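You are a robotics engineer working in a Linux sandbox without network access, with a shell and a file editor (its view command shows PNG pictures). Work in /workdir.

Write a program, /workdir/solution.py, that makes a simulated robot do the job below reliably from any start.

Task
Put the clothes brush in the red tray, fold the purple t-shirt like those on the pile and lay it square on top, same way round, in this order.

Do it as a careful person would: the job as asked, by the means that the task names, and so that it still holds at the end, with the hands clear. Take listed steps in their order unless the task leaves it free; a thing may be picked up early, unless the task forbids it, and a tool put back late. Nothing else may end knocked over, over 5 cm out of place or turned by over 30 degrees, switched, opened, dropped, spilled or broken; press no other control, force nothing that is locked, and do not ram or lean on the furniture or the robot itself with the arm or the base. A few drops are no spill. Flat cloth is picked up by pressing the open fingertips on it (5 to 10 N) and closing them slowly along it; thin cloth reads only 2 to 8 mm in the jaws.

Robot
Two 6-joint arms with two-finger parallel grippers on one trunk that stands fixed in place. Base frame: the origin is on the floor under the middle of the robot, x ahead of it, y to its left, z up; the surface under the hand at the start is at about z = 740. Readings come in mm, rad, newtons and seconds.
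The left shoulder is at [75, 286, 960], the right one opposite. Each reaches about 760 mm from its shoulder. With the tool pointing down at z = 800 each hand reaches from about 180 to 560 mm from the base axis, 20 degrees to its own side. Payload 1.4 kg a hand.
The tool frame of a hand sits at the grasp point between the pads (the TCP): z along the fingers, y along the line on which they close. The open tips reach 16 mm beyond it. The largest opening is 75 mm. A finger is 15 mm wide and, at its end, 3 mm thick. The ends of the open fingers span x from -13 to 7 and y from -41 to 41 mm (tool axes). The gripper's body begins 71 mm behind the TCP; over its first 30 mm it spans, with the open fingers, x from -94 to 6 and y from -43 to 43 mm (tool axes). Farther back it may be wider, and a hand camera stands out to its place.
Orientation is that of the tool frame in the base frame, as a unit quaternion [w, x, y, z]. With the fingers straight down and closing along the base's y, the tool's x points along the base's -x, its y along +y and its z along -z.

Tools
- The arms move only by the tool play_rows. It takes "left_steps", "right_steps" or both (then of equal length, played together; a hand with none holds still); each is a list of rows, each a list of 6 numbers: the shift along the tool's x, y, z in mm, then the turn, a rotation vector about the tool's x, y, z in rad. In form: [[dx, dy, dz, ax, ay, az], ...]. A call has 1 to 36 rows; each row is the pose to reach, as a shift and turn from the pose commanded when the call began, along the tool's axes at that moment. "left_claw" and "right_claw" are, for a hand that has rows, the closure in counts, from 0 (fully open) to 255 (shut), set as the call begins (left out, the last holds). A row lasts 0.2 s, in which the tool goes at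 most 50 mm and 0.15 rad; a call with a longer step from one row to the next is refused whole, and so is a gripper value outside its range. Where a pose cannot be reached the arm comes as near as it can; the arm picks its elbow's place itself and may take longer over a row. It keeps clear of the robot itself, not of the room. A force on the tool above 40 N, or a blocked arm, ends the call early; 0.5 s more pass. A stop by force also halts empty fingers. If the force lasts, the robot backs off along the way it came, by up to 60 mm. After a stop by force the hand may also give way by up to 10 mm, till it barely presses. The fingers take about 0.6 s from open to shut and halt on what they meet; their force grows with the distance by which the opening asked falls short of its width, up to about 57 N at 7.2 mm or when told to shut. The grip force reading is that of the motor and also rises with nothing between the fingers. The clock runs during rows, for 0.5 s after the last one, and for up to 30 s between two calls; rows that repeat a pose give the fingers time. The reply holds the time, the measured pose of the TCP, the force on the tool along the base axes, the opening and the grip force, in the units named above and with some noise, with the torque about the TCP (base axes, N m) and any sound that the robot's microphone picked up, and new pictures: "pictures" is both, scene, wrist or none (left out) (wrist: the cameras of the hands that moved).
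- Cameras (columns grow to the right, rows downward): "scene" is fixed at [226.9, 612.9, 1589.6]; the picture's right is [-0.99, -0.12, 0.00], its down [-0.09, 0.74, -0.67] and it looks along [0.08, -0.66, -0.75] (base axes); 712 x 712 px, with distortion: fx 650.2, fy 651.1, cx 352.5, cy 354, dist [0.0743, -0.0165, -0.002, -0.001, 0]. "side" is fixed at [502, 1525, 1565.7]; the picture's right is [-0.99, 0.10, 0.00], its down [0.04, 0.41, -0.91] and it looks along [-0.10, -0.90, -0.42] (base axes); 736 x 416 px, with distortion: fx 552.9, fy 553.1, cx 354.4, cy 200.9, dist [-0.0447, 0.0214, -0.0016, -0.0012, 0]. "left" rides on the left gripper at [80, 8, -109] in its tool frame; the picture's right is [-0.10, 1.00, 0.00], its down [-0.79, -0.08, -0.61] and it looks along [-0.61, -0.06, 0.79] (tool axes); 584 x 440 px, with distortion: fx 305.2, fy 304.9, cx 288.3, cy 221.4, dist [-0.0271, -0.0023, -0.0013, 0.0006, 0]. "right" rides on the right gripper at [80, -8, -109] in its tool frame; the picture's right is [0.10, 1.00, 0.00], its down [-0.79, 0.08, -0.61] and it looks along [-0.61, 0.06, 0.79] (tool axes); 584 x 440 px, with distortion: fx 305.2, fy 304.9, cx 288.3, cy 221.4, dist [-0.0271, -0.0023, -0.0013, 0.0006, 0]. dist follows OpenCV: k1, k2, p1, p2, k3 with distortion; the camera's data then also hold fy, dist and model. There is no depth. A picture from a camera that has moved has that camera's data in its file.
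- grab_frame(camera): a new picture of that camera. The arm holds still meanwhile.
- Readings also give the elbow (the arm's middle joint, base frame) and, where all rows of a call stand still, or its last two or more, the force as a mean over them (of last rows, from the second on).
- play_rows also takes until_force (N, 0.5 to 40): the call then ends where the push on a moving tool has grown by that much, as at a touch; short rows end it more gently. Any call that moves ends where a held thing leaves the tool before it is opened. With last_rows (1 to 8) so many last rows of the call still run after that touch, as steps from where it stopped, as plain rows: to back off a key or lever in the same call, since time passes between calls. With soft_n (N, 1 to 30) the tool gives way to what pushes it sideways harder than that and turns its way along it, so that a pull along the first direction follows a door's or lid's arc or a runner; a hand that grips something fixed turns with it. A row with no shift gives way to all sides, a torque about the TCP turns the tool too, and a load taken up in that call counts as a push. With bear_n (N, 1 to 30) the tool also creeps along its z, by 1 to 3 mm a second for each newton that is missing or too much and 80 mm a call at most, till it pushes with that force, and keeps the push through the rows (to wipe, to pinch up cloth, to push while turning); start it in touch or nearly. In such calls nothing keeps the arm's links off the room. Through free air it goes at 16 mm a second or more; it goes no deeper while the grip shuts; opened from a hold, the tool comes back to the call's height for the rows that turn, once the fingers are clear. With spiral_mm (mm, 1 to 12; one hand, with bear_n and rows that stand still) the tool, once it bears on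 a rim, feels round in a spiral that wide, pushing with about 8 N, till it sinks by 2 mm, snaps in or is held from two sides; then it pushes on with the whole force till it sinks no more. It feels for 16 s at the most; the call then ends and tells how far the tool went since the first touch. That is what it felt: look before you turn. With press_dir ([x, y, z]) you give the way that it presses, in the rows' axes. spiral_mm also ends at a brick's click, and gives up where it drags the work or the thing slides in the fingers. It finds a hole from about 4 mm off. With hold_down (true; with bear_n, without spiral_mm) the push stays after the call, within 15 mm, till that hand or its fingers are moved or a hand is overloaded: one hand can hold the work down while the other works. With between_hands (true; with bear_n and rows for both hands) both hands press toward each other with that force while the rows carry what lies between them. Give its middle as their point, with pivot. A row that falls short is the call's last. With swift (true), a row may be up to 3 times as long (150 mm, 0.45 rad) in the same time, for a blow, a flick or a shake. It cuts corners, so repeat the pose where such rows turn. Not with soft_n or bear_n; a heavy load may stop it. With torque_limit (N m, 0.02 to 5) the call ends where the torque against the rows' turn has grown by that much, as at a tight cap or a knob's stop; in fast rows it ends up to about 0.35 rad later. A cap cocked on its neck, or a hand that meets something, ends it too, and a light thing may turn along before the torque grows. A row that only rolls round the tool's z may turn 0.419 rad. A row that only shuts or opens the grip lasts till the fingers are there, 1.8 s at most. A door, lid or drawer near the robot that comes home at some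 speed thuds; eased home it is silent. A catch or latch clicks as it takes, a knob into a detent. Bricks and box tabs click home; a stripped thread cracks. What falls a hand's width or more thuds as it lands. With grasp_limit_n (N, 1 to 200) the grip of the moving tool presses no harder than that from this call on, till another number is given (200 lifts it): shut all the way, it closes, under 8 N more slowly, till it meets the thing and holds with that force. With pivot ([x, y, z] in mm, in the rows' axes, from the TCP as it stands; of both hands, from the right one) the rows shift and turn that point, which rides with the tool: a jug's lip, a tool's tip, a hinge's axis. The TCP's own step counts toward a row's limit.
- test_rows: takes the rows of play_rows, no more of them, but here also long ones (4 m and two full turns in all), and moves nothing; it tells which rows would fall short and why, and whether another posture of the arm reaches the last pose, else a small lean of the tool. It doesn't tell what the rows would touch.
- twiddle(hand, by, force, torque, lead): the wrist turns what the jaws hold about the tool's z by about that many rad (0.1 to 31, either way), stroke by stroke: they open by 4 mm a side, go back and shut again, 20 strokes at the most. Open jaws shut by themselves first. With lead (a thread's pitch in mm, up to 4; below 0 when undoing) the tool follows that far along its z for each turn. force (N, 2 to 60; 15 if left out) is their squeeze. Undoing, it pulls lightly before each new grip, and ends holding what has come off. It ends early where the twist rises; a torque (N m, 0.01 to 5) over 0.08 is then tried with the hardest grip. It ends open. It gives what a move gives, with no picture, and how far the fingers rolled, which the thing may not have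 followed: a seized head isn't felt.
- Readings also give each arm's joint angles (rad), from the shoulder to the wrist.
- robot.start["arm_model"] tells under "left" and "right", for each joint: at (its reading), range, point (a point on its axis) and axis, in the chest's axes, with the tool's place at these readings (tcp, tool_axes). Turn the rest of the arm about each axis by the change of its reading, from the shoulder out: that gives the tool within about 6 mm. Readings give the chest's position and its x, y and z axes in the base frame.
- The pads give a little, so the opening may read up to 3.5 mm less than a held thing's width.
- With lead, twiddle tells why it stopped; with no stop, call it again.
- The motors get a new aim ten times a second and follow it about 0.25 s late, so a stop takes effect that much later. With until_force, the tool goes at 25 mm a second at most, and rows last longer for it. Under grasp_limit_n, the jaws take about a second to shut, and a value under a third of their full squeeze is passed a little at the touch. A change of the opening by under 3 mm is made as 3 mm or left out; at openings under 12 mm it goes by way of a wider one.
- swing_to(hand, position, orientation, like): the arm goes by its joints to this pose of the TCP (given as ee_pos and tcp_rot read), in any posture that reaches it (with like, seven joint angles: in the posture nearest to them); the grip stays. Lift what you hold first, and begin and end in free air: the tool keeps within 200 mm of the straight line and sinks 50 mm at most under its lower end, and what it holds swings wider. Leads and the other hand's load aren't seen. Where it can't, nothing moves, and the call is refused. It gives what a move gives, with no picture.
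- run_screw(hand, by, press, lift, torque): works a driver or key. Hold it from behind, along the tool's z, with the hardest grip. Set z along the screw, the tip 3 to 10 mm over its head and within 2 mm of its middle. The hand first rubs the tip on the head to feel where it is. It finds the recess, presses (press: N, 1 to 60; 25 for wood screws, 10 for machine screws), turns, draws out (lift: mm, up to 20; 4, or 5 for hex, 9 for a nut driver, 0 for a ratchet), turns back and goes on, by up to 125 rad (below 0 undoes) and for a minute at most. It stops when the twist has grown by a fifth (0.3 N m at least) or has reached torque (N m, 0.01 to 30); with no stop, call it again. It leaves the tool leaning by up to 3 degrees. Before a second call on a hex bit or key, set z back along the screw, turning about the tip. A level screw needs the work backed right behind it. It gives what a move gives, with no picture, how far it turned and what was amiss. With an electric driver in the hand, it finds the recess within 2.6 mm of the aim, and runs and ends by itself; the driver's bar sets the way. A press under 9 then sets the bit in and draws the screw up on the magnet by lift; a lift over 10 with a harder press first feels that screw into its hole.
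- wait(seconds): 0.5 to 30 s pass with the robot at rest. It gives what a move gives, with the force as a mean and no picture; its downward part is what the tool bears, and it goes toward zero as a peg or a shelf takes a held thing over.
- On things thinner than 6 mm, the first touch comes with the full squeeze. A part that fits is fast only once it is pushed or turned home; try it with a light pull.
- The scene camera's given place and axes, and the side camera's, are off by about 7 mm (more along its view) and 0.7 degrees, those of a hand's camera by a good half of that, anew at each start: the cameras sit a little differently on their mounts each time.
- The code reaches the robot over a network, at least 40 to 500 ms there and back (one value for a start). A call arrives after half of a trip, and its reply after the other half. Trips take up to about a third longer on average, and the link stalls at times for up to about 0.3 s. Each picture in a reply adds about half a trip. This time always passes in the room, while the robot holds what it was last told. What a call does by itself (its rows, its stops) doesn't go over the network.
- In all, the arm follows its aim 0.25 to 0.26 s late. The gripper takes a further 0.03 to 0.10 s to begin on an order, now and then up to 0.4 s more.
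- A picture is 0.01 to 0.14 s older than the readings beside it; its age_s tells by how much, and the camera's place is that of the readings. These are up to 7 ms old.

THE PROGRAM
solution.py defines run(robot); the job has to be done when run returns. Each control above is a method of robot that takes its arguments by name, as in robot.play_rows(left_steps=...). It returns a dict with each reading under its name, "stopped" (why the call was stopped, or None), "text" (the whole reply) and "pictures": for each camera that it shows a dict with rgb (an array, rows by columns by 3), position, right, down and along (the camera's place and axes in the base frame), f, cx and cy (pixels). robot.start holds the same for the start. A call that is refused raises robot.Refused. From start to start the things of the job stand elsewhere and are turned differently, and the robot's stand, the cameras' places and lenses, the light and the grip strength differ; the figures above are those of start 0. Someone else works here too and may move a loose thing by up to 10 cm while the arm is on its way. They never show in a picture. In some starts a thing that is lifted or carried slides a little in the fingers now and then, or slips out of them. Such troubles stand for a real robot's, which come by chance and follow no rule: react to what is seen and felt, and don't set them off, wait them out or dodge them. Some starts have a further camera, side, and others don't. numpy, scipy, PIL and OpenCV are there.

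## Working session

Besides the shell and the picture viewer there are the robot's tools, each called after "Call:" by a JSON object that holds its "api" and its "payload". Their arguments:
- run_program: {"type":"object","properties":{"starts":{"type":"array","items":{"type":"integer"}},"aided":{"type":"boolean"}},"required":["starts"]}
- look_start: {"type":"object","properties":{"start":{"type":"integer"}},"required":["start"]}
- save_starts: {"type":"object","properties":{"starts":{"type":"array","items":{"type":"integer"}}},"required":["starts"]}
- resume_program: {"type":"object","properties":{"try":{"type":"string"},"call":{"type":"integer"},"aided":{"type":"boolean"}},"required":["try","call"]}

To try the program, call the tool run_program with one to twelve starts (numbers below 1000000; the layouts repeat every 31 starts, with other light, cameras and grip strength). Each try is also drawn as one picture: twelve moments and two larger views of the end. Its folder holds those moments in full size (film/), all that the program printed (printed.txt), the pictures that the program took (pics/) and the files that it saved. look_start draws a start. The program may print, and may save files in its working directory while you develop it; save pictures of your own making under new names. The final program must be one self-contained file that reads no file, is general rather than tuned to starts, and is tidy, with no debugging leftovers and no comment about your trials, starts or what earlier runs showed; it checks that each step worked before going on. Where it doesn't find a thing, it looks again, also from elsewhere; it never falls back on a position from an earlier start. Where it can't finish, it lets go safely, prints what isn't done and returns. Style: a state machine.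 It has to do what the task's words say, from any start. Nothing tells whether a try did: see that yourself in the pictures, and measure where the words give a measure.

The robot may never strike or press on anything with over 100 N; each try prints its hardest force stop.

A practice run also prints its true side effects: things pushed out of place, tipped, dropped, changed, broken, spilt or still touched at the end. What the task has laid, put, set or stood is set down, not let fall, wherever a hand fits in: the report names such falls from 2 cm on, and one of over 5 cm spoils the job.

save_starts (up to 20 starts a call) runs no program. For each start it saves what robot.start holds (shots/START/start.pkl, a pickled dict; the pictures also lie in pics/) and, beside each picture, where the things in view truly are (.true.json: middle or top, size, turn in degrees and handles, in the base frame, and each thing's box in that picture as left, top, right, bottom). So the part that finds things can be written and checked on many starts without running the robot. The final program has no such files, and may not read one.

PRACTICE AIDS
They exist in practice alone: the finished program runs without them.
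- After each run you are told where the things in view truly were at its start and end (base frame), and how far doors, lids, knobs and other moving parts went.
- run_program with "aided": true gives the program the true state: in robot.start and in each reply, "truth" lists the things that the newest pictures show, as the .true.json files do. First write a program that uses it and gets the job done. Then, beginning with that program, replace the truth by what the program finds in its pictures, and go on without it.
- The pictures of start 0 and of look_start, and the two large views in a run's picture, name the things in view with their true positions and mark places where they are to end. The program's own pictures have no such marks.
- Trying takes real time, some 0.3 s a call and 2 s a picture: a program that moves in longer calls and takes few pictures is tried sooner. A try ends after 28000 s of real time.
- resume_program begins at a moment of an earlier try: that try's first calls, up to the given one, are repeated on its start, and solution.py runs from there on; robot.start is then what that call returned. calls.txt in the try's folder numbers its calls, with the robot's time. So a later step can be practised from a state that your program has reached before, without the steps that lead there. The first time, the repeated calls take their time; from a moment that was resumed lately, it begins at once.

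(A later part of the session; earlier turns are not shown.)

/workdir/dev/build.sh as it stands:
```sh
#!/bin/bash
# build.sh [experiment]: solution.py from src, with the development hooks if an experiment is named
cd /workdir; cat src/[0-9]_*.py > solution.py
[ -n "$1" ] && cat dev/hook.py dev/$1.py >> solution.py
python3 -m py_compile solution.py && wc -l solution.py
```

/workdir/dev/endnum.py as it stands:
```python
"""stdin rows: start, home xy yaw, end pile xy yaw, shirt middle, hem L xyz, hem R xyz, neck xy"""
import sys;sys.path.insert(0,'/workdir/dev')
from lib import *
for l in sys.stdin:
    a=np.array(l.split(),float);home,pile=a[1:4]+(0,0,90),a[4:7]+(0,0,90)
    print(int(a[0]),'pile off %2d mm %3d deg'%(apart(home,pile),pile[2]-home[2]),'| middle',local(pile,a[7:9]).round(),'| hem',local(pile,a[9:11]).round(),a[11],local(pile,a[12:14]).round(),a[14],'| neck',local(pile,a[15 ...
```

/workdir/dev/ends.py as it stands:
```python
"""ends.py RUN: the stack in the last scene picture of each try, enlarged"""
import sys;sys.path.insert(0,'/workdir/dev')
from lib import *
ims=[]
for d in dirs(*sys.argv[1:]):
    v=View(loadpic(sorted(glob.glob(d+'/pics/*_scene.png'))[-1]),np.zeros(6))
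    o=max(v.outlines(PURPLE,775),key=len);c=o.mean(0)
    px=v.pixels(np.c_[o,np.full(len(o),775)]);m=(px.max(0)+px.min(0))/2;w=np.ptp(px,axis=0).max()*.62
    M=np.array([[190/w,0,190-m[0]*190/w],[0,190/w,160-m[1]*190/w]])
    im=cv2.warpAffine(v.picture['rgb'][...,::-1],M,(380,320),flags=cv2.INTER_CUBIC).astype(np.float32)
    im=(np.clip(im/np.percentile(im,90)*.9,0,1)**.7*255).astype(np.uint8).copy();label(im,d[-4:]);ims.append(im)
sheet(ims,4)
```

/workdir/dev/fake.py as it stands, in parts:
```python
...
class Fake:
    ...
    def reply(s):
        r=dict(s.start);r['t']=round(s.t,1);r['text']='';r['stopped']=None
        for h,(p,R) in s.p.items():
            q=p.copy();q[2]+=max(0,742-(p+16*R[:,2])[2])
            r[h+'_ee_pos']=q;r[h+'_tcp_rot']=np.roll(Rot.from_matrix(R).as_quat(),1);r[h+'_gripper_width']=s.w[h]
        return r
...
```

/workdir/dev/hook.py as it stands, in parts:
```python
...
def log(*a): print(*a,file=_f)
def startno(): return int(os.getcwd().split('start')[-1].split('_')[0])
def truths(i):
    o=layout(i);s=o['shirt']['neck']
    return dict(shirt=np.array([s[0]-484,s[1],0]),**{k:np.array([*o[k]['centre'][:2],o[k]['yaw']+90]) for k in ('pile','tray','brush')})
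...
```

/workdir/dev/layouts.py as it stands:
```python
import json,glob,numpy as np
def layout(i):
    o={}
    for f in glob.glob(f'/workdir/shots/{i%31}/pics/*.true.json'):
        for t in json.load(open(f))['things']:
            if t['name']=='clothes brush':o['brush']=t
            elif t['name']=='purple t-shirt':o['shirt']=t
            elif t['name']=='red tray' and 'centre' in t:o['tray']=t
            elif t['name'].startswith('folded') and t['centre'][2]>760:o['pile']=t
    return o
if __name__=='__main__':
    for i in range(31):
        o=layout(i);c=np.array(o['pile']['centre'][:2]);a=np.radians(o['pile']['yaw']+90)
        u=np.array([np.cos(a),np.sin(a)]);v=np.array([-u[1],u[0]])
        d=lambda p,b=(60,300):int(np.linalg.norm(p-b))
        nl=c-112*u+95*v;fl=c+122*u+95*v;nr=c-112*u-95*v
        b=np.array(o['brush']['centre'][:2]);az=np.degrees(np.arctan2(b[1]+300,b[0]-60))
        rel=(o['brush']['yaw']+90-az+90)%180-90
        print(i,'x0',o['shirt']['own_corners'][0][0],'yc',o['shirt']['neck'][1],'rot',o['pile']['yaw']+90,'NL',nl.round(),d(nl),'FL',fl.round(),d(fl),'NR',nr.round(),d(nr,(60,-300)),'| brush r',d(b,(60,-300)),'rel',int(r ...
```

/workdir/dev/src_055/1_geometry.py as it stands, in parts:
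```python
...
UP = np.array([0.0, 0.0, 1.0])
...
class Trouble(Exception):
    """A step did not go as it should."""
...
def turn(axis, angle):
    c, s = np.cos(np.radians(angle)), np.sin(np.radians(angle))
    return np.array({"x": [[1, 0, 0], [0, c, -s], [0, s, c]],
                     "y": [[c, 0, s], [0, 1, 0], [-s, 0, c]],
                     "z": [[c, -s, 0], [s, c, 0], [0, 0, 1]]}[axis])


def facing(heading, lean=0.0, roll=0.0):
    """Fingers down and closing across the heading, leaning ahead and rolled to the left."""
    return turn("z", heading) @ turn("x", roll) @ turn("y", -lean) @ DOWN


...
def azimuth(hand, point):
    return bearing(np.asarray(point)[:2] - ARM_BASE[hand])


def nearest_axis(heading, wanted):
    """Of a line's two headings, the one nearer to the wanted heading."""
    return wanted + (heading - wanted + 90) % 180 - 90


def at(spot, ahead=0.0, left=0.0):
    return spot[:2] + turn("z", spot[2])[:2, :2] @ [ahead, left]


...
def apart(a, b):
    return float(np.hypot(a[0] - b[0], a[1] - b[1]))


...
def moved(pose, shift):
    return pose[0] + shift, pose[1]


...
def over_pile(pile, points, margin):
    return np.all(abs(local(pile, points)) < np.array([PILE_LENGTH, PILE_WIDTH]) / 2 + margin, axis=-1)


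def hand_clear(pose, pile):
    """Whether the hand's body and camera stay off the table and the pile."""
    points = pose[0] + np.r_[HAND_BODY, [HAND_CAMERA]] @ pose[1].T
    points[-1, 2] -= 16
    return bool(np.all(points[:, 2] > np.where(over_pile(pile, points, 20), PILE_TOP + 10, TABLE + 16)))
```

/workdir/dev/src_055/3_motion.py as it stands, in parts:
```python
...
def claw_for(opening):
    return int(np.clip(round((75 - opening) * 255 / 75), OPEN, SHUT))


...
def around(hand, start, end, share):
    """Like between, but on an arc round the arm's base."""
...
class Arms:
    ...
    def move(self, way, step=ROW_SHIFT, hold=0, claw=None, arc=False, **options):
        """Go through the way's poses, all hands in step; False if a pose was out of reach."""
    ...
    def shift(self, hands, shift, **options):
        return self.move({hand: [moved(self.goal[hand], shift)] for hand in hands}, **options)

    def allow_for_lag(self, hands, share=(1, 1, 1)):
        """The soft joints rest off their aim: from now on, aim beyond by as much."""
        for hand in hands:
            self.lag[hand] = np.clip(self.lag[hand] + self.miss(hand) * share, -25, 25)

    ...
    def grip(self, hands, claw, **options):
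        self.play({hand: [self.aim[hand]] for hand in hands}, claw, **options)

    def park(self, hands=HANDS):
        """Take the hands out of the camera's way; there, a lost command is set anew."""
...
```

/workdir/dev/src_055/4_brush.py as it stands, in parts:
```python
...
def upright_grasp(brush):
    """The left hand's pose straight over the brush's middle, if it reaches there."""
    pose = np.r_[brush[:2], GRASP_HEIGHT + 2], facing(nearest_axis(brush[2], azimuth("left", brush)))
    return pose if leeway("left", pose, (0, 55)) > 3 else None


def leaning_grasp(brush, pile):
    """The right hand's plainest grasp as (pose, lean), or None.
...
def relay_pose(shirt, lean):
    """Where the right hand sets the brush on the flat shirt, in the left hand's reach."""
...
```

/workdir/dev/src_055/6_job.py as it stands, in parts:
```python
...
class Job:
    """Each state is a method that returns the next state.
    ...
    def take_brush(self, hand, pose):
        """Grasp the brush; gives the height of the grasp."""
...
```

Call:
{"api": "run_program", "payload": {"starts": [5036,5037,5038,5039,5040,5041,5042,5043,5044,5045,5046,5047]}}

```text
start 5036: the program ran to its end; ended at 227 s after 122 calls; force stops 0; side effects: none; picture: runs/055_start5036/film.png
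truly, at the start (base frame, mm): clothes brush middle [697.0, -366.0, 757.0], turned 121.0 degrees; red tray top [315.0, 395.0, 744.0], turned -90.0 degrees; purple t-shirt middle [444.0, 60.0, 742.0], its own corners (two of the hem, then the upper outer ends) [[184.0, 242.0, 742.0], [184.0, -122.0, 743.0], [571.0, -215.0, 743.0], [571.0, 334.0, 743.0]], the middle of its top edge [668.0, 60.0, 742.0], 100% lying open; folded purple t-shirt middle [385.0, -374.0, 771.0], turned -88.0 degrees; folded purple t-shirt middle [382.0, -370.0, 750.0], turned -91.0 degrees; red tray middle [315.0, 395.0, 754.0], turned -90.0 degrees
truly, at the end (base frame, mm): clothes brush middle [324.0, 399.0, 761.0], turned 89.0 degrees; red tray top [315.0, 395.0, 744.0], turned -90.0 degrees; purple t-shirt middle [378.0, -370.0, 794.0], its own corners (two of the hem, then the upper outer ends) [[485.0, -357.0, 788.0], [477.0, -386.0, 788.0], [461.0, -328.0, 797.0], [425.0, -442.0, 802.0]], the middle of its top edge [503.0, -359.0, 784.0], 26% lying open; red tray middle [315.0, 395.0, 754.0], turned -90.0 degrees; folded purple t-shirt middle [388.0, -363.0, 771.0], turned -91.0 degrees; folded purple t-shirt middle [384.0, -368.0, 750.0], turned -92.0 degrees
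Done.

start 5037: the program ran to its end; ended at 268 s after 130 calls; force stops 0; side effects: none; picture: runs/055_start5037/film.png
truly, at the start (base frame, mm): clothes brush middle [650.0, -396.0, 757.0], turned 75.0 degrees; red tray top [365.0, 395.0, 744.0], turned -90.0 degrees; purple t-shirt middle [494.0, 60.0, 742.0], its own corners (two of the hem, then the upper outer ends) [[234.0, 242.0, 742.0], [234.0, -122.0, 743.0], [621.0, -215.0, 743.0], [621.0, 334.0, 743.0]], the middle of its top edge [718.0, 60.0, 742.0], 100% lying open; folded purple t-shirt middle [389.0, -318.0, 771.0], turned -85.0 degrees; folded purple t-shirt middle [390.0, -311.0, 750.0], turned -88.0 degrees; red tray middle [365.0, 395.0, 754.0], turned -90.0 degrees
truly, at the end (base frame, mm): clothes brush middle [364.0, 393.0, 761.0], turned 90.0 degrees; red tray top [365.0, 395.0, 744.0], turned -90.0 degrees; purple t-shirt middle [379.0, -300.0, 794.0], its own corners (two of the hem, then the upper outer ends) [[496.0, -236.0, 787.0], [488.0, -340.0, 786.0], [432.0, -251.0, 792.0], [460.0, -325.0, 803.0]], the middle of its top edge [494.0, -292.0, 783.0], 26% lying open; red tray middle [365.0, 395.0, 754.0], turned -90.0 degrees; folded purple t-shirt middle [387.0, -304.0, 771.0], turned -86.0 degrees; folded purple t-shirt middle [387.0, -303.0, 750.0], turned -89.0 degrees
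Done.

start 5038: the program ran to its end; ended at 259 s after 133 calls; force stops 0; side effects: none; picture: runs/055_start5038/film.png
truly, at the start (base frame, mm): clothes brush middle [710.0, -322.0, 757.0], turned -150.0 degrees; red tray top [315.0, 345.0, 744.0], turned -90.0 degrees; purple t-shirt middle [444.0, 10.0, 742.0], its own corners (two of the hem, then the upper outer ends) [[184.0, 192.0, 742.0], [184.0, -172.0, 743.0], [571.0, -265.0, 743.0], [571.0, 284.0, 743.0]], the middle of its top edge [668.0, 10.0, 742.0], 100% lying open; folded purple t-shirt middle [336.0, -396.0, 771.0], turned -85.0 degrees; folded purple t-shirt middle [336.0, -390.0, 750.0], turned -88.0 degrees; red tray middle [315.0, 345.0, 754.0], turned -90.0 degrees
truly, at the end (base frame, mm): clothes brush middle [318.0, 344.0, 761.0], turned -89.0 degrees; red tray top [315.0, 345.0, 744.0], turned -90.0 degrees; purple t-shirt middle [348.0, -377.0, 795.0], its own corners (two of the hem, then the upper outer ends) [[455.0, -365.0, 789.0], [427.0, -381.0, 787.0], [414.0, -323.0, 801.0], [430.0, -409.0, 793.0]], the middle of its top edge [473.0, -363.0, 782.0], 27% lying open; red tray middle [315.0, 345.0, 754.0], turned -90.0 degrees; folded purple t-shirt middle [357.0, -379.0, 771.0], turned -89.0 degrees; folded purple t-shirt middle [354.0, -383.0, 750.0], turned -90.0 degrees
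brush_to_tray: the move was stopped: stopped in row 1 (left hand): the held thing left the tool; the commanded pose is now the measured one
Done.

start 5039: the program ran to its end; ended at 251 s after 123 calls; force stops 0; side effects: none; picture: runs/055_start5039/film.png
truly, at the start (base frame, mm): clothes brush middle [638.0, -383.0, 757.0], turned 32.0 degrees; red tray top [315.0, 345.0, 744.0], turned -90.0 degrees; purple t-shirt middle [444.0, 10.0, 742.0], its own corners (two of the hem, then the upper outer ends) [[184.0, 192.0, 742.0], [184.0, -172.0, 743.0], [571.0, -264.0, 743.0], [571.0, 284.0, 743.0]], the middle of its top edge [668.0, 10.0, 742.0], 100% lying open; folded purple t-shirt middle [351.0, -434.0, 771.0], turned -100.0 degrees; red tray middle [315.0, 345.0, 754.0], turned -90.0 degrees; folded purple t-shirt middle [349.0, -437.0, 750.0], turned -102.0 degrees
truly, at the end (base frame, mm): clothes brush middle [313.0, 354.0, 761.0], turned 89.0 degrees; red tray top [315.0, 345.0, 744.0], turned -90.0 degrees; purple t-shirt middle [342.0, -432.0, 794.0], its own corners (two of the hem, then the upper outer ends) [[469.0, -397.0, 788.0], [433.0, -499.0, 791.0], [408.0, -395.0, 802.0], [393.0, -484.0, 801.0]], the middle of its top edge [464.0, -458.0, 783.0], 27% lying open; folded purple t-shirt middle [354.0, -424.0, 771.0], turned -103.0 degrees; folded purple t-shirt middle [349.0, -436.0, 750.0], turned -104.0 degrees; red tray middle [315.0, 345.0, 754.0], turned -90.0 degrees
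Done.

start 5040: the program ran to its end; ended at 242 s after 122 calls; force stops 0; side effects: none; picture: runs/055_start5040/film.png
truly, at the start (base frame, mm): clothes brush middle [696.0, -335.0, 757.0], turned 80.0 degrees; red tray top [315.0, 345.0, 744.0], turned -90.0 degrees; purple t-shirt middle [444.0, 10.0, 742.0], its own corners (two of the hem, then the upper outer ends) [[184.0, 192.0, 742.0], [184.0, -172.0, 743.0], [571.0, -265.0, 743.0], [571.0, 284.0, 743.0]], the middle of its top edge [668.0, 10.0, 742.0], 100% lying open; folded purple t-shirt middle [385.0, -429.0, 771.0], turned -92.0 degrees; folded purple t-shirt middle [382.0, -428.0, 750.0], turned -94.0 degrees; red tray middle [315.0, 345.0, 754.0], turned -90.0 degrees
truly, at the end (base frame, mm): clothes brush middle [319.0, 347.0, 761.0], turned 90.0 degrees; red tray top [315.0, 345.0, 744.0], turned -90.0 degrees; purple t-shirt middle [378.0, -427.0, 794.0], its own corners (two of the hem, then the upper outer ends) [[492.0, -409.0, 785.0], [474.0, -447.0, 796.0], [445.0, -395.0, 805.0], [455.0, -461.0, 793.0]], the middle of its top edge [496.0, -421.0, 783.0], 27% lying open; red tray middle [315.0, 345.0, 754.0], turned -90.0 degrees; folded purple t-shirt middle [388.0, -423.0, 771.0], turned -95.0 degrees; folded purple t-shirt middle [384.0, -432.0, 750.0], turned -96.0 degrees
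Done.

start 5041: the program ran to its end; ended at 247 s after 123 calls; force stops 0; side effects: none; picture: runs/055_start5041/film.png
truly, at the start (base frame, mm): clothes brush middle [617.0, -327.0, 757.0], turned -35.0 degrees; red tray top [315.0, 395.0, 744.0], turned -90.0 degrees; purple t-shirt middle [444.0, 60.0, 742.0], its own corners (two of the hem, then the upper outer ends) [[184.0, 242.0, 742.0], [184.0, -122.0, 743.0], [571.0, -214.0, 743.0], [571.0, 334.0, 743.0]], the middle of its top edge [668.0, 60.0, 742.0], 100% lying open; folded purple t-shirt middle [406.0, -351.0, 771.0], turned -85.0 degrees; folded purple t-shirt middle [407.0, -344.0, 750.0], turned -88.0 degrees; red tray middle [315.0, 395.0, 754.0], turned -90.0 degrees
truly, at the end (base frame, mm): clothes brush middle [319.0, 397.0, 761.0], turned -90.0 degrees; red tray top [315.0, 395.0, 744.0], turned -90.0 degrees; purple t-shirt middle [398.0, -356.0, 794.0], its own corners (two of the hem, then the upper outer ends) [[505.0, -327.0, 795.0], [510.0, -383.0, 786.0], [452.0, -311.0, 796.0], [459.0, -405.0, 803.0]], the middle of its top edge [520.0, -336.0, 786.0], 27% lying open; red tray middle [315.0, 395.0, 754.0], turned -90.0 degrees; folded purple t-shirt middle [410.0, -346.0, 771.0], turned -87.0 degrees; folded purple t-shirt middle [409.0, -348.0, 750.0], turned -89.0 degrees
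Done.

start 5042: the program ran to its end; ended at 263 s after 130 calls; force stops 0; side effects: none; picture: runs/055_start5042/film.png
truly, at the start (base frame, mm): clothes brush middle [637.0, -374.0, 757.0], turned 28.0 degrees; red tray top [365.0, 395.0, 744.0], turned -90.0 degrees; purple t-shirt middle [494.0, 60.0, 742.0], its own corners (two of the hem, then the upper outer ends) [[234.0, 242.0, 742.0], [234.0, -122.0, 743.0], [621.0, -215.0, 743.0], [621.0, 334.0, 743.0]], the middle of its top edge [718.0, 60.0, 742.0], 100% lying open; folded purple t-shirt middle [424.0, -367.0, 771.0], turned -82.0 degrees; folded purple t-shirt middle [424.0, -358.0, 750.0], turned -85.0 degrees; red tray middle [365.0, 395.0, 754.0], turned -90.0 degrees
truly, at the end (base frame, mm): clothes brush middle [361.0, 397.0, 761.0], turned 91.0 degrees; red tray top [365.0, 395.0, 744.0], turned -90.0 degrees; purple t-shirt middle [417.0, -352.0, 794.0], its own corners (two of the hem, then the upper outer ends) [[503.0, -316.0, 805.0], [529.0, -365.0, 786.0], [467.0, -289.0, 801.0], [496.0, -368.0, 800.0]], the middle of its top edge [535.0, -349.0, 783.0], 26% lying open; red tray middle [365.0, 395.0, 754.0], turned -90.0 degrees; folded purple t-shirt middle [421.0, -349.0, 771.0], turned -84.0 degrees; folded purple t-shirt middle [422.0, -350.0, 750.0], turned -86.0 degrees
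Done.

start 5043: the program ran to its end; ended at 245 s after 134 calls; force stops 0; side effects: none; picture: runs/055_start5043/film.png
truly, at the start (base frame, mm): clothes brush middle [645.0, -378.0, 757.0], turned 109.0 degrees; red tray top [315.0, 345.0, 744.0], turned -90.0 degrees; purple t-shirt middle [444.0, 10.0, 742.0], its own corners (two of the hem, then the upper outer ends) [[184.0, 192.0, 742.0], [184.0, -172.0, 743.0], [571.0, -265.0, 743.0], [571.0, 284.0, 743.0]], the middle of its top edge [668.0, 10.0, 742.0], 100% lying open; folded purple t-shirt middle [323.0, -406.0, 771.0], turned -87.0 degrees; folded purple t-shirt middle [321.0, -401.0, 750.0], turned -90.0 degrees; red tray middle [315.0, 345.0, 754.0], turned -90.0 degrees
truly, at the end (base frame, mm): clothes brush middle [316.0, 344.0, 761.0], turned 89.0 degrees; red tray top [315.0, 345.0, 744.0], turned -90.0 degrees; purple t-shirt middle [321.0, -400.0, 793.0], its own corners (two of the hem, then the upper outer ends) [[439.0, -315.0, 786.0], [423.0, -427.0, 788.0], [395.0, -372.0, 794.0], [386.0, -436.0, 792.0]], the middle of its top edge [442.0, -414.0, 783.0], 28% lying open; folded purple t-shirt middle [324.0, -395.0, 771.0], turned -90.0 degrees; folded purple t-shirt middle [320.0, -399.0, 750.0], turned -90.0 degrees; red tray middle [315.0, 345.0, 754.0], turned -90.0 degrees
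pass_brush: the move was stopped: stopped in row 3 (right hand): the held thing left the tool; the commanded pose is now the measured one
Done.

start 5044: the program ran to its end; ended at 307 s after 152 calls; force stops 0; side effects: none; picture: runs/055_start5044/film.png
truly, at the start (base frame, mm): clothes brush middle [694.0, -274.0, 757.0], turned -179.0 degrees; red tray top [365.0, 395.0, 744.0], turned -90.0 degrees; purple t-shirt middle [494.0, 60.0, 742.0], its own corners (two of the hem, then the upper outer ends) [[234.0, 242.0, 742.0], [234.0, -122.0, 743.0], [621.0, -215.0, 743.0], [621.0, 334.0, 743.0]], the middle of its top edge [718.0, 60.0, 742.0], 100% lying open; folded purple t-shirt middle [377.0, -351.0, 771.0], turned -93.0 degrees; folded purple t-shirt middle [375.0, -351.0, 750.0], turned -96.0 degrees; red tray middle [365.0, 395.0, 754.0], turned -90.0 degrees
truly, at the end (base frame, mm): clothes brush middle [373.0, 395.0, 761.0], turned 92.0 degrees; red tray top [365.0, 395.0, 744.0], turned -90.0 degrees; purple t-shirt middle [371.0, -350.0, 794.0], its own corners (two of the hem, then the upper outer ends) [[492.0, -304.0, 786.0], [473.0, -417.0, 787.0], [435.0, -304.0, 797.0], [435.0, -399.0, 806.0]], the middle of its top edge [492.0, -357.0, 783.0], 27% lying open; red tray middle [365.0, 395.0, 754.0], turned -90.0 degrees; folded purple t-shirt middle [380.0, -345.0, 771.0], turned -94.0 degrees; folded purple t-shirt middle [376.0, -353.0, 750.0], turned -97.0 degrees
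pass_brush: the move was stopped: stopped in row 6 (right hand): the held thing left the tool; the commanded pose is now the measured one
Done.

start 5045: the program ran to its end; ended at 223 s after 121 calls; force stops 0; side effects: none; picture: runs/055_start5045/film.png
truly, at the start (base frame, mm): clothes brush middle [625.0, -340.0, 757.0], turned 141.0 degrees; red tray top [315.0, 345.0, 744.0], turned -90.0 degrees; purple t-shirt middle [444.0, 10.0, 742.0], its own corners (two of the hem, then the upper outer ends) [[184.0, 192.0, 742.0], [184.0, -172.0, 743.0], [571.0, -265.0, 743.0], [571.0, 284.0, 743.0]], the middle of its top edge [668.0, 10.0, 742.0], 100% lying open; folded purple t-shirt middle [335.0, -364.0, 771.0], turned -81.0 degrees; folded purple t-shirt middle [335.0, -354.0, 750.0], turned -83.0 degrees; red tray middle [315.0, 345.0, 754.0], turned -90.0 degrees
truly, at the end (base frame, mm): clothes brush middle [311.0, 345.0, 761.0], turned 91.0 degrees; red tray top [315.0, 345.0, 744.0], turned -90.0 degrees; purple t-shirt middle [338.0, -354.0, 793.0], its own corners (two of the hem, then the upper outer ends) [[446.0, -298.0, 785.0], [440.0, -352.0, 791.0], [417.0, -312.0, 791.0], [412.0, -363.0, 792.0]], the middle of its top edge [454.0, -340.0, 782.0], 27% lying open; red tray middle [315.0, 345.0, 754.0], turned -90.0 degrees; folded purple t-shirt middle [336.0, -351.0, 771.0], turned -83.0 degrees; folded purple t-shirt middle [337.0, -350.0, 750.0], turned -85.0 degrees
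Done.

start 5046: the program ran to its end; ended at 353 s after 167 calls; force stops 0; side effects: none; picture: runs/055_start5046/film.png
truly, at the start (base frame, mm): clothes brush middle [668.0, -212.0, 757.0], turned 177.0 degrees; red tray top [365.0, 445.0, 744.0], turned -90.0 degrees; purple t-shirt middle [494.0, 110.0, 742.0], its own corners (two of the hem, then the upper outer ends) [[234.0, 292.0, 742.0], [234.0, -72.0, 743.0], [621.0, -165.0, 743.0], [621.0, 384.0, 743.0]], the middle of its top edge [718.0, 110.0, 742.0], 100% lying open; folded purple t-shirt middle [378.0, -277.0, 771.0], turned -99.0 degrees; folded purple t-shirt middle [376.0, -280.0, 750.0], turned -101.0 degrees; red tray middle [365.0, 445.0, 754.0], turned -90.0 degrees
truly, at the end (base frame, mm): clothes brush middle [363.0, 438.0, 761.0], turned 88.0 degrees; red tray top [365.0, 445.0, 744.0], turned -90.0 degrees; purple t-shirt middle [369.0, -254.0, 795.0], its own corners (two of the hem, then the upper outer ends) [[494.0, -232.0, 788.0], [465.0, -315.0, 792.0], [434.0, -259.0, 793.0], [434.0, -282.0, 806.0]], the middle of its top edge [488.0, -269.0, 784.0], 27% lying open; red tray middle [365.0, 445.0, 754.0], turned -90.0 degrees; folded purple t-shirt middle [372.0, -263.0, 771.0], turned -101.0 degrees; folded purple t-shirt middle [370.0, -269.0, 750.0], turned -103.0 degrees
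pass_brush: the move was stopped: stopped in row 1 (right hand): the held thing left the tool; the commanded pose is now the measured one
pass_brush: the move was stopped: stopped in row 5 (right hand): the held thing left the tool; the commanded pose is now the measured one
brush_to_tray: the move was stopped: stopped in row 6 (left hand): the held thing left the tool; the commanded pose is now the measured one
Done.

start 5047: the program ran to its end; ended at 298 s after 136 calls; force stops 0; side effects: none; picture: runs/055_start5047/film.png
truly, at the start (base frame, mm): clothes brush middle [741.0, -464.0, 757.0], turned 170.0 degrees; red tray top [315.0, 295.0, 744.0], turned -90.0 degrees; purple t-shirt middle [444.0, -40.0, 742.0], its own corners (two of the hem, then the upper outer ends) [[184.0, 142.0, 742.0], [184.0, -222.0, 743.0], [571.0, -315.0, 743.0], [571.0, 234.0, 743.0]], the middle of its top edge [668.0, -40.0, 742.0], 100% lying open; folded purple t-shirt middle [350.0, -478.0, 771.0], turned -116.0 degrees; folded purple t-shirt middle [349.0, -469.0, 750.0], turned -119.0 degrees; red tray middle [315.0, 295.0, 754.0], turned -90.0 degrees
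truly, at the end (base frame, mm): clothes brush middle [315.0, 294.0, 761.0], turned 90.0 degrees; red tray top [315.0, 295.0, 744.0], turned -90.0 degrees; purple t-shirt middle [339.0, -461.0, 793.0], its own corners (two of the hem, then the upper outer ends) [[456.0, -488.0, 786.0], [418.0, -546.0, 788.0], [414.0, -445.0, 797.0], [378.0, -515.0, 789.0]], the middle of its top edge [442.0, -524.0, 784.0], 28% lying open; folded purple t-shirt middle [349.0, -460.0, 771.0], turned -119.0 degrees; folded purple t-shirt middle [343.0, -459.0, 750.0], turned -120.0 degrees; red tray middle [315.0, 295.0, 754.0], turned -90.0 degrees
Done.
```

```bash
cd /workdir; python3 dev/ends.py 055; python3 dev/endnum.py <<'E'
5036 385 -374 -88 388 -363 -91 378 -370 485 -357 788 477 -386 788 503 -359
5037 389 -318 -85 387 -304 -86 379 -300 496 -236 787 488 -340 786 494 -292
5038 336 -396 -85 357 -379 -89 348 -377 455 -365 789 427 -381 787 473 -363
5039 351 -434 -100 354 -424 -103 342 -432 469 -397 788 433 -499 791 464 -458
5040 385 -429 -92 388 -423 -95 378 -427 492 -409 785 474 -447 796 496 -421
5041 406 -351 -85 410 -346 -87 398 -356 505 -327 795 510 -383 786 520 -336
5042 424 -367 -82 421 -349 -84 417 -352 503 -316 805 529 -365 786 535 -349
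5043 323 -406 -87 324 -395 -90 321 -400 439 -315 786 423 -427 788 442 -414
5044 377 -351 -93 380 -345 -94 371 -350 492 -304 786 473 -417 787 492 -357
5045 335 -364 -81 336 -351 -83 338 -354 446 -298 785 440 -352 791 454 -340
5046 378 -277 -99 372 -263 -101 369 -254 494 -232 788 465 -315 792 488 -269
5047 350 -478 -116 349 -460 -119 339 -461 456 -488 786 418 -546 788 442 -524
E
```

```text
5036 pile off 11 mm  -3 deg | middle [-10.  -7.] | hem [97.  8.] 788.0 [ 89. -21.] 788.0 | neck [115.   6.]
5037 pile off 14 mm  -1 deg | middle [-8.  5.] | hem [113.  60.] 787.0 [ 98. -43.] 786.0 | neck [108.   5.]
5038 pile off 27 mm  -4 deg | middle [-9.  2.] | hem [98. 12.] 789.0 [70. -3.] 787.0 | neck [116.  14.]
5039 pile off 10 mm  -3 deg | middle [-10. -10.] | hem [106.  52.] 788.0 [ 94. -55.] 791.0 | neck [115.  -8.]
5040 pile off  6 mm  -3 deg | middle [-10.  -5.] | hem [102.  23.] 785.0 [ 88. -16.] 796.0 | neck [107.  11.]
5041 pile off  6 mm  -2 deg | middle [-13.  -9.] | hem [96. 14.] 795.0 [ 98. -42.] 786.0 | neck [110.   4.]
5042 pile off 18 mm  -2 deg | middle [-4. -3.] | hem [85. 24.] 805.0 [106. -27.] 786.0 | neck [113. -12.]
5043 pile off 11 mm  -3 deg | middle [-3. -5.] | hem [115.  80.] 786.0 [ 99. -32.] 788.0 | neck [118. -19.]
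5044 pile off  6 mm  -1 deg | middle [-9. -6.] | hem [109.  49.] 786.0 [ 98. -65.] 787.0 | neck [113.  -4.]
5045 pile off 13 mm  -2 deg | middle [ 2. -3.] | hem [116.  39.] 785.0 [103. -14.] 791.0 | neck [118.  -3.]
5046 pile off 15 mm  -2 deg | middle [-5.  8.] | hem [114.  54.] 788.0 [101. -33.] 792.0 | neck [115.  16.]
5047 pile off 18 mm  -3 deg | middle [-8. -6.] | hem [107.  27.] 786.0 [102. -42.] 788.0 | neck [112. -11.]
```

View /workdir/view/a.png

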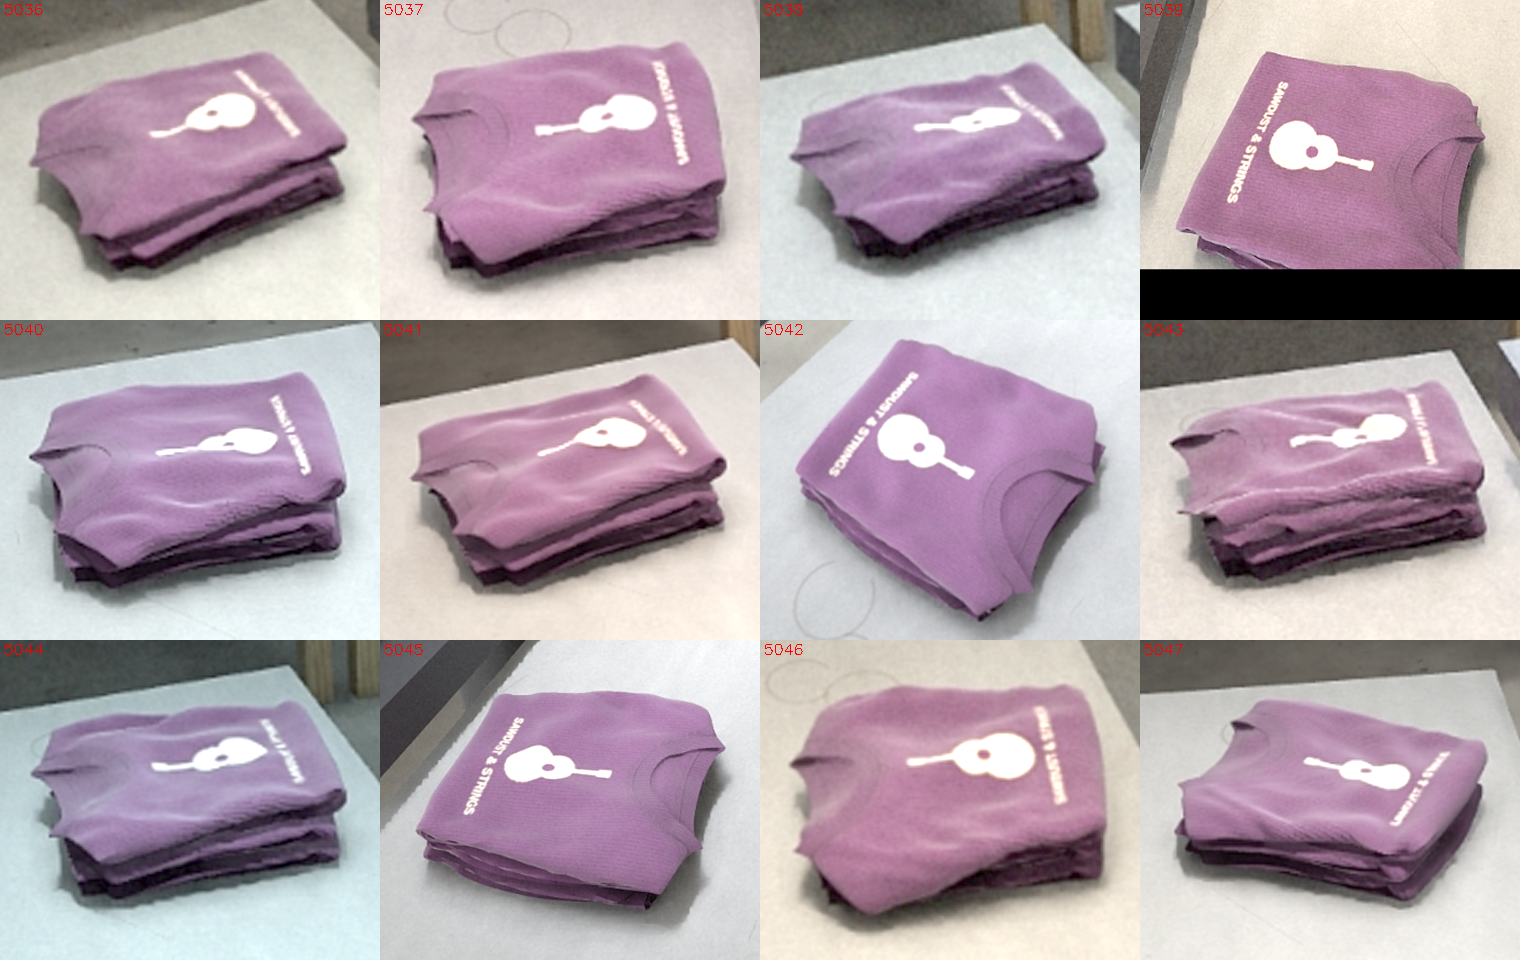

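```bash
cd /workdir; grep -H "held thing left\|not in the hand" runs/0[3-5]*/printed.txt | sed -E 's/runs.//; s/.printed.txt//; s/the move was stopped: stopped in //; s/: the held.*//' | awk '{print}' | tail -70; ls dev
```

```text
047_start2144:pass_brush: row 7 (right hand)
047_start2147:pass_brush: row 7 (right hand)
047_start2164:brush_to_tray: row 1 (left hand)
048_start5002:pass_brush: row 5 (right hand)
048_start5004:pass_brush: row 3 (right hand)
048_start5004:pass_brush: row 7 (right hand)
050_start5006:brush_to_tray: row 5 (left hand)
054_start5029:brush_to_tray: row 5 (left hand)
054_start5035:pass_brush: row 1 (right hand)
055_start5038:brush_to_tray: row 1 (left hand)
055_start5043:pass_brush: row 3 (right hand)
055_start5044:pass_brush: row 6 (right hand)
055_start5046:pass_brush: row 1 (right hand)
055_start5046:pass_brush: row 5 (right hand)
055_start5046:brush_to_tray: row 6 (left hand)
__pycache__
at.py
base.py
build.sh
clean_025.py
clean_048.py
clean_051.py
clean_052.py
clean_055.py
closeup.py
counter
creases.py
crop.py
dry.py
endnum.py
ends.py
exp010.py
exp015.py
exp017.py
exp018.py
exp021.py
exp022.py
exp023.py
exp027.py
exp028.py
exp029.py
exp030.py
exp031.py
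exp033.py
exp035.py
exp039.py
exp041.py
exp043.py
fake.py
fold.py
fold2.py
hang.py
hemreg.pkl
hems.py
hook.py
kin.py
last.sh
layouts.py
lib.py
logs.sh
mont.py
mount.pkl
om.py
ortho.py
pileview.py
pk.sh
profile.py
resumed.py
score.py
see.py
seq.py
sides.py
skew.py
src_029
src_039
src_046
src_047
src_048
src_051
src_052
src_055
stages.py
strips.py
sub.py
summ.py
t_bias.py
t_brush.py
t_bstat.py
t_cal.py
t_cal2.py
t_cast.py
t_clear.py
t_col.py
t_err.py
t_err2.py
t_err3.py
t_err4.py
t_err5.py
t_find.py
t_frame.py
t_hand.py
t_hemreg.py
t_hemreg2.py
t_ik.py
t_m2.py
t_mask.py
t_once.py
t_once2.py
t_once3.py
t_park.py
t_pile.py
t_pile2.py
t_plan.py
t_probe.py
t_probe2.py
t_probe3.py
t_reach.py
t_ret.py
t_sc.py
t_side.py
t_slide.py
t_stack.py
t_stack2.py
t_strip.py
t_strip2.py
t_tip.py
t_tip2.py
t_tip3.py
t_wood.py
t_wr.py
t_wr2.py
t_wr3.py
t_wr4.py
t_wr5.py
t_wr6.py
tab.py
top.py
tops.py
trace.py
trace2.py
two.sh
widths.py
wr3.pkl
wr4.pkl
wr5.pkl
zoom.py
```

```bash
cd /workdir; cat > /tmp/t.py <<'E'
import sys;sys.path.insert(0,'/workdir/dev')
from lib import *
from layouts import layout
for i in range(31):
    o=layout(i);s=o['shirt']['neck'];T=dict(shirt=np.array([s[0]-484,s[1],0]),**{k:np.array([*o[k]['centre'][:2],o[k]['yaw']+90]) for k in ('pile','tray','brush')})
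    g=leaning_grasp(T['brush'],T['pile'])
    if g is None:print(i,'hook');continue
    pose,lean=g;end=relay_pose(T['shirt'],lean);pile=T['pile']
    inward = turn("z", azimuth("right", pose[0])) @ (-16, 0, 0)
    path = [around("right", moved(pose, inward), end, share) for share in np.linspace(0, 1, 12)]
    low = all(hand_clear(moved(p, 35 * UP), pile) and not over_pile(pile, p[0], 75) for p in path)
    print(i,lean,'low' if low else 'HIGH',''.join('P' if over_pile(pile,p[0],0) else 'e' if over_pile(pile,p[0],30) else 'n' if over_pile(pile,p[0],65) else '.' for p in path), ''.join('.' if hand_clear(moved(p,35*UP),pile) else 'x' for p in path),round(apart(pose[0],end[0])))
E
python3 /tmp/t.py
```

```text
0 hook
1 32 HIGH ...n........ ............ 451
2 44 low ............ ............ 544
3 24 low ............ ............ 487
4 48 low ............ ............ 520
5 48 low ............ ............ 453
6 48 low ............ ............ 558
7 48 low ............ ............ 487
8 48 low ............ ............ 544
9 48 low ............ ............ 412
10 36 low ............ ............ 560
11 32 low ............ ............ 437
12 24 low ............ ............ 483
13 32 low ............ ............ 549
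14 48 low ............ ............ 517
15 36 HIGH .....n...... ............ 507
16 48 low ............ ............ 475
17 44 low ............ ............ 515
18 44 low ............ ............ 511
19 36 HIGH ..nnn....... ............ 433
20 44 HIGH ...nn....... ............ 506
21 36 low ............ ............ 490
22 hook
23 40 low ............ ............ 447
24 48 low ............ ............ 381
25 hook
26 48 low ............ ............ 565
27 48 low ............ ............ 401
28 32 low ............ ............ 492
29 12 low ............ ............ 426
30 36 low ............ ............ 560
```

```bash
cd /workdir; cat > dev/exp056.py <<'E'
class Enough(Exception):pass
def run(robot):
    n=startno();v,turned=DROPS[(n-2201)%len(DROPS)];log('variant',v,turned,truths(n));j=Job(robot)
    real=j.brush_to_tray;first=[True]
    def brush_to_tray():
        if not first:return real()
        first.pop();A=j.arms
        height=j.take_brush('left',upright_grasp(j.spot['brush']));A.shift(['left'],42*UP,step=15)
        tray=j.spot['tray'].copy();tray[2]=nearest_axis(tray[2],0)
        A.allow_for_lag(['left'],(0,0,1))
        A.move({'left':[(np.r_[at(tray,8,v),height+42],facing(tray[2]+turned))]},step=30,arc=True)
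        A.grip(['left'],claw_for(60));A.shift(['left'],40*UP)
        raise Trouble('let fall on purpose')
    def find_flat_shirt():
        j.arms.park();raise Enough
    j.brush_to_tray=brush_to_tray;j.find_flat_shirt=find_flat_shirt
    try:j.run()
    except Enough:pass
    print('t',j.arms.reply['t'],v,turned)
DROPS=[(-95,3),(-82,3),(-70,3),(-60,3),(-52,3),(-42,3),(-75,25),(-55,25)]
E
dev/build.sh exp056
```

```text
1452 solution.py
```

Call:
{"api": "run_program", "payload": {"starts": [2201,2202,2203,2204,2205,2206,2207,2208], "aided": true}}

```text
start 2201: the program ran to its end; ended at 151 s after 75 calls; force stops 0; side effects: none; picture: runs/056_start2201/film.png
truly, at the start (base frame, mm): clothes brush middle [711.0, -438.0, 757.0], turned -27.0 degrees; red tray top [315.0, 295.0, 744.0], turned -90.0 degrees; purple t-shirt middle [444.0, -40.0, 742.0], its own corners (two of the hem, then the upper outer ends) [[184.0, 142.0, 742.0], [184.0, -222.0, 743.0], [571.0, -315.0, 743.0], [571.0, 234.0, 743.0]], the middle of its top edge [668.0, -40.0, 742.0], 100% lying open; folded purple t-shirt middle [428.0, -477.0, 771.0], turned -96.0 degrees; folded purple t-shirt middle [425.0, -478.0, 750.0], turned -99.0 degrees; red tray middle [315.0, 295.0, 754.0], turned -90.0 degrees
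truly, at the end (base frame, mm): clothes brush middle [313.0, 294.0, 761.0], turned -90.0 degrees; red tray top [315.0, 296.0, 744.0], turned -90.0 degrees; purple t-shirt middle [445.0, -40.0, 742.0], its own corners (two of the hem, then the upper outer ends) [[186.0, 142.0, 742.0], [191.0, -222.0, 742.0], [570.0, -314.0, 742.0], [571.0, 234.0, 742.0]], the middle of its top edge [668.0, -40.0, 742.0], 100% lying open; folded purple t-shirt middle [428.0, -477.0, 771.0], turned -96.0 degrees; folded purple t-shirt middle [425.0, -478.0, 750.0], turned -99.0 degrees; red tray middle [315.0, 296.0, 754.0], turned -90.0 degrees
brush_to_tray: let fall on purpose
t 150.7 -95 3

start 2202: the program ran to its end; ended at 129 s after 79 calls; force stops 0; side effects: none; picture: runs/056_start2202/film.png
truly, at the start (base frame, mm): clothes brush middle [625.0, -345.0, 757.0], turned 123.0 degrees; red tray top [315.0, 445.0, 744.0], turned -90.0 degrees; purple t-shirt middle [444.0, 110.0, 742.0], its own corners (two of the hem, then the upper outer ends) [[184.0, 292.0, 742.0], [184.0, -72.0, 743.0], [571.0, -165.0, 743.0], [571.0, 384.0, 743.0]], the middle of its top edge [668.0, 110.0, 742.0], 100% lying open; folded purple t-shirt middle [356.0, -301.0, 771.0], turned -107.0 degrees; folded purple t-shirt middle [355.0, -299.0, 750.0], turned -109.0 degrees; red tray middle [315.0, 445.0, 754.0], turned -90.0 degrees
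truly, at the end (base frame, mm): clothes brush middle [312.0, 446.0, 761.0], turned 89.0 degrees; red tray top [314.0, 450.0, 744.0], turned -90.0 degrees; purple t-shirt middle [447.0, 112.0, 742.0], its own corners (two of the hem, then the upper outer ends) [[192.0, 296.0, 742.0], [194.0, -67.0, 742.0], [569.0, -163.0, 742.0], [571.0, 384.0, 742.0]], the middle of its top edge [668.0, 111.0, 742.0], 100% lying open; red tray middle [314.0, 450.0, 754.0], turned -90.0 degrees; folded purple t-shirt middle [356.0, -301.0, 771.0], turned -107.0 degrees; folded purple t-shirt middle [355.0, -299.0, 750.0], turned -109.0 degrees
pass_brush: the move was stopped: stopped in row 5 (right hand): the held thing left the tool; the commanded pose is now the measured one
brush_to_tray: let fall on purpose
t 128.7 -82 3

start 2203: the program ran to its end; ended at 132 s after 67 calls; force stops 0; side effects: none; picture: runs/056_start2203/film.png
truly, at the start (base frame, mm): clothes brush middle [612.0, -432.0, 757.0], turned -29.0 degrees; red tray top [315.0, 295.0, 744.0], turned -90.0 degrees; purple t-shirt middle [444.0, -40.0, 742.0], its own corners (two of the hem, then the upper outer ends) [[184.0, 142.0, 742.0], [184.0, -222.0, 743.0], [571.0, -315.0, 743.0], [571.0, 234.0, 743.0]], the middle of its top edge [668.0, -40.0, 742.0], 100% lying open; folded purple t-shirt middle [348.0, -462.0, 771.0], turned -90.0 degrees; folded purple t-shirt middle [345.0, -459.0, 750.0], turned -92.0 degrees; red tray middle [315.0, 295.0, 754.0], turned -90.0 degrees
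truly, at the end (base frame, mm): clothes brush middle [313.0, 295.0, 761.0], turned -90.0 degrees; red tray top [315.0, 297.0, 744.0], turned -90.0 degrees; purple t-shirt middle [444.0, -40.0, 742.0], its own corners (two of the hem, then the upper outer ends) [[186.0, 143.0, 742.0], [185.0, -222.0, 742.0], [571.0, -315.0, 742.0], [571.0, 234.0, 742.0]], the middle of its top edge [668.0, -40.0, 742.0], 100% lying open; folded purple t-shirt middle [348.0, -462.0, 771.0], turned -90.0 degrees; folded purple t-shirt middle [345.0, -459.0, 750.0], turned -92.0 degrees; red tray middle [315.0, 297.0, 754.0], turned -90.0 degrees
brush_to_tray: let fall on purpose
t 131.1 -70 3

start 2204: the program ran to its end; ended at 120 s after 80 calls; force stops 0; side effects: none; picture: runs/056_start2204/film.png
truly, at the start (base frame, mm): clothes brush middle [574.0, -418.0, 757.0], turned 133.0 degrees; red tray top [315.0, 295.0, 744.0], turned -90.0 degrees; purple t-shirt middle [444.0, -40.0, 742.0], its own corners (two of the hem, then the upper outer ends) [[184.0, 142.0, 742.0], [184.0, -222.0, 743.0], [571.0, -315.0, 743.0], [571.0, 234.0, 743.0]], the middle of its top edge [668.0, -40.0, 742.0], 100% lying open; red tray middle [315.0, 295.0, 754.0], turned -90.0 degrees; folded purple t-shirt middle [342.0, -473.0, 771.0], turned -92.0 degrees; folded purple t-shirt middle [339.0, -471.0, 750.0], turned -94.0 degrees
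truly, at the end (base frame, mm): clothes brush middle [312.0, 291.0, 766.0], turned 175.0 degrees; red tray top [315.0, 295.0, 744.0], turned -90.0 degrees; purple t-shirt middle [444.0, -40.0, 742.0], its own corners (two of the hem, then the upper outer ends) [[185.0, 142.0, 742.0], [184.0, -221.0, 743.0], [571.0, -315.0, 742.0], [571.0, 234.0, 742.0]], the middle of its top edge [668.0, -40.0, 742.0], 100% lying open; folded purple t-shirt middle [342.0, -473.0, 771.0], turned -92.0 degrees; folded purple t-shirt middle [339.0, -471.0, 750.0], turned -94.0 degrees; red tray middle [315.0, 295.0, 754.0], turned -90.0 degrees
brush_to_tray: let fall on purpose
brush_to_tray: the move was stopped: stopped in row 1 (left hand): the held thing left the tool; the commanded pose is now the measured one
t 119.8 -60 3

start 2205: the program ran to its end; ended at 114 s after 67 calls; force stops 0; side effects: none; picture: runs/056_start2205/film.png
truly, at the start (base frame, mm): clothes brush middle [733.0, -397.0, 757.0], turned 52.0 degrees; red tray top [315.0, 295.0, 744.0], turned -90.0 degrees; purple t-shirt middle [444.0, -40.0, 742.0], its own corners (two of the hem, then the upper outer ends) [[184.0, 142.0, 742.0], [184.0, -222.0, 743.0], [571.0, -315.0, 743.0], [571.0, 234.0, 743.0]], the middle of its top edge [668.0, -40.0, 742.0], 100% lying open; folded purple t-shirt middle [336.0, -460.0, 771.0], turned -90.0 degrees; folded purple t-shirt middle [333.0, -457.0, 750.0], turned -93.0 degrees; red tray middle [315.0, 295.0, 754.0], turned -90.0 degrees
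truly, at the end (base frame, mm): clothes brush middle [308.0, 294.0, 761.0], turned 90.0 degrees; red tray top [315.0, 295.0, 744.0], turned -90.0 degrees; purple t-shirt middle [445.0, -40.0, 742.0], its own corners (two of the hem, then the upper outer ends) [[186.0, 143.0, 742.0], [185.0, -221.0, 743.0], [571.0, -315.0, 742.0], [571.0, 234.0, 742.0]], the middle of its top edge [668.0, -40.0, 742.0], 100% lying open; folded purple t-shirt middle [336.0, -460.0, 771.0], turned -90.0 degrees; folded purple t-shirt middle [333.0, -457.0, 750.0], turned -93.0 degrees; red tray middle [315.0, 295.0, 754.0], turned -90.0 degrees
brush_to_tray: let fall on purpose
t 114.1 -52 3

start 2206: the program ran to its end; ended at 98 s after 54 calls; force stops 0; side effects: none; picture: runs/056_start2206/film.png
truly, at the start (base frame, mm): clothes brush middle [711.0, -270.0, 757.0], turned -105.0 degrees; red tray top [315.0, 445.0, 744.0], turned -90.0 degrees; purple t-shirt middle [444.0, 110.0, 742.0], its own corners (two of the hem, then the upper outer ends) [[184.0, 292.0, 742.0], [184.0, -72.0, 743.0], [571.0, -165.0, 743.0], [571.0, 384.0, 743.0]], the middle of its top edge [668.0, 110.0, 742.0], 100% lying open; folded purple t-shirt middle [394.0, -299.0, 771.0], turned -80.0 degrees; folded purple t-shirt middle [394.0, -289.0, 750.0], turned -83.0 degrees; red tray middle [315.0, 445.0, 754.0], turned -90.0 degrees
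truly, at the end (base frame, mm): clothes brush middle [318.0, 432.0, 765.0], turned -69.0 degrees; red tray top [315.0, 444.0, 744.0], turned -90.0 degrees; purple t-shirt middle [444.0, 110.0, 742.0], its own corners (two of the hem, then the upper outer ends) [[185.0, 292.0, 742.0], [185.0, -72.0, 742.0], [571.0, -165.0, 742.0], [571.0, 384.0, 742.0]], the middle of its top edge [668.0, 110.0, 742.0], 100% lying open; red tray middle [315.0, 444.0, 754.0], turned -90.0 degrees; folded purple t-shirt middle [394.0, -299.0, 771.0], turned -80.0 degrees; folded purple t-shirt middle [394.0, -289.0, 750.0], turned -83.0 degrees
brush_to_tray: let fall on purpose
t 97.4 -42 3

start 2207: the program ran to its end; ended at 129 s after 67 calls; force stops 0; side effects: none; picture: runs/056_start2207/film.png
truly, at the start (base frame, mm): clothes brush middle [733.0, -392.0, 757.0], turned -43.0 degrees; red tray top [315.0, 295.0, 744.0], turned -90.0 degrees; purple t-shirt middle [444.0, -40.0, 742.0], its own corners (two of the hem, then the upper outer ends) [[184.0, 142.0, 742.0], [184.0, -222.0, 743.0], [571.0, -315.0, 743.0], [571.0, 234.0, 743.0]], the middle of its top edge [668.0, -40.0, 742.0], 100% lying open; folded purple t-shirt middle [350.0, -420.0, 771.0], turned -99.0 degrees; folded purple t-shirt middle [348.0, -424.0, 750.0], turned -102.0 degrees; red tray middle [315.0, 295.0, 754.0], turned -90.0 degrees
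truly, at the end (base frame, mm): clothes brush middle [313.0, 292.0, 761.0], turned -91.0 degrees; red tray top [315.0, 295.0, 744.0], turned -90.0 degrees; purple t-shirt middle [446.0, -40.0, 742.0], its own corners (two of the hem, then the upper outer ends) [[188.0, 144.0, 742.0], [185.0, -220.0, 743.0], [571.0, -314.0, 742.0], [571.0, 234.0, 742.0]], the middle of its top edge [668.0, -40.0, 742.0], 100% lying open; folded purple t-shirt middle [350.0, -420.0, 771.0], turned -99.0 degrees; folded purple t-shirt middle [348.0, -424.0, 750.0], turned -102.0 degrees; red tray middle [315.0, 295.0, 754.0], turned -90.0 degrees
brush_to_tray: let fall on purpose
t 128.7 -75 25

start 2208: the program ran to its end; ended at 131 s after 67 calls; force stops 0; side effects: none; picture: runs/056_start2208/film.png
truly, at the start (base frame, mm): clothes brush middle [715.0, -314.0, 757.0], turned 26.0 degrees; red tray top [315.0, 395.0, 744.0], turned -90.0 degrees; purple t-shirt middle [444.0, 60.0, 742.0], its own corners (two of the hem, then the upper outer ends) [[184.0, 242.0, 742.0], [184.0, -122.0, 743.0], [571.0, -215.0, 743.0], [571.0, 334.0, 743.0]], the middle of its top edge [668.0, 60.0, 742.0], 100% lying open; folded purple t-shirt middle [359.0, -349.0, 771.0], turned -88.0 degrees; folded purple t-shirt middle [357.0, -344.0, 750.0], turned -90.0 degrees; red tray middle [315.0, 395.0, 754.0], turned -90.0 degrees
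truly, at the end (base frame, mm): clothes brush middle [306.0, 392.0, 761.0], turned -92.0 degrees; red tray top [315.0, 395.0, 744.0], turned -90.0 degrees; purple t-shirt middle [445.0, 61.0, 742.0], its own corners (two of the hem, then the upper outer ends) [[187.0, 243.0, 742.0], [187.0, -120.0, 742.0], [570.0, -212.0, 742.0], [571.0, 334.0, 742.0]], the middle of its top edge [669.0, 61.0, 742.0], 100% lying open; red tray middle [315.0, 395.0, 754.0], turned -90.0 degrees; folded purple t-shirt middle [359.0, -349.0, 771.0], turned -88.0 degrees; folded purple t-shirt middle [357.0, -344.0, 750.0], turned -90.0 degrees
brush_to_tray: let fall on purpose
t 130.4 -55 25
```

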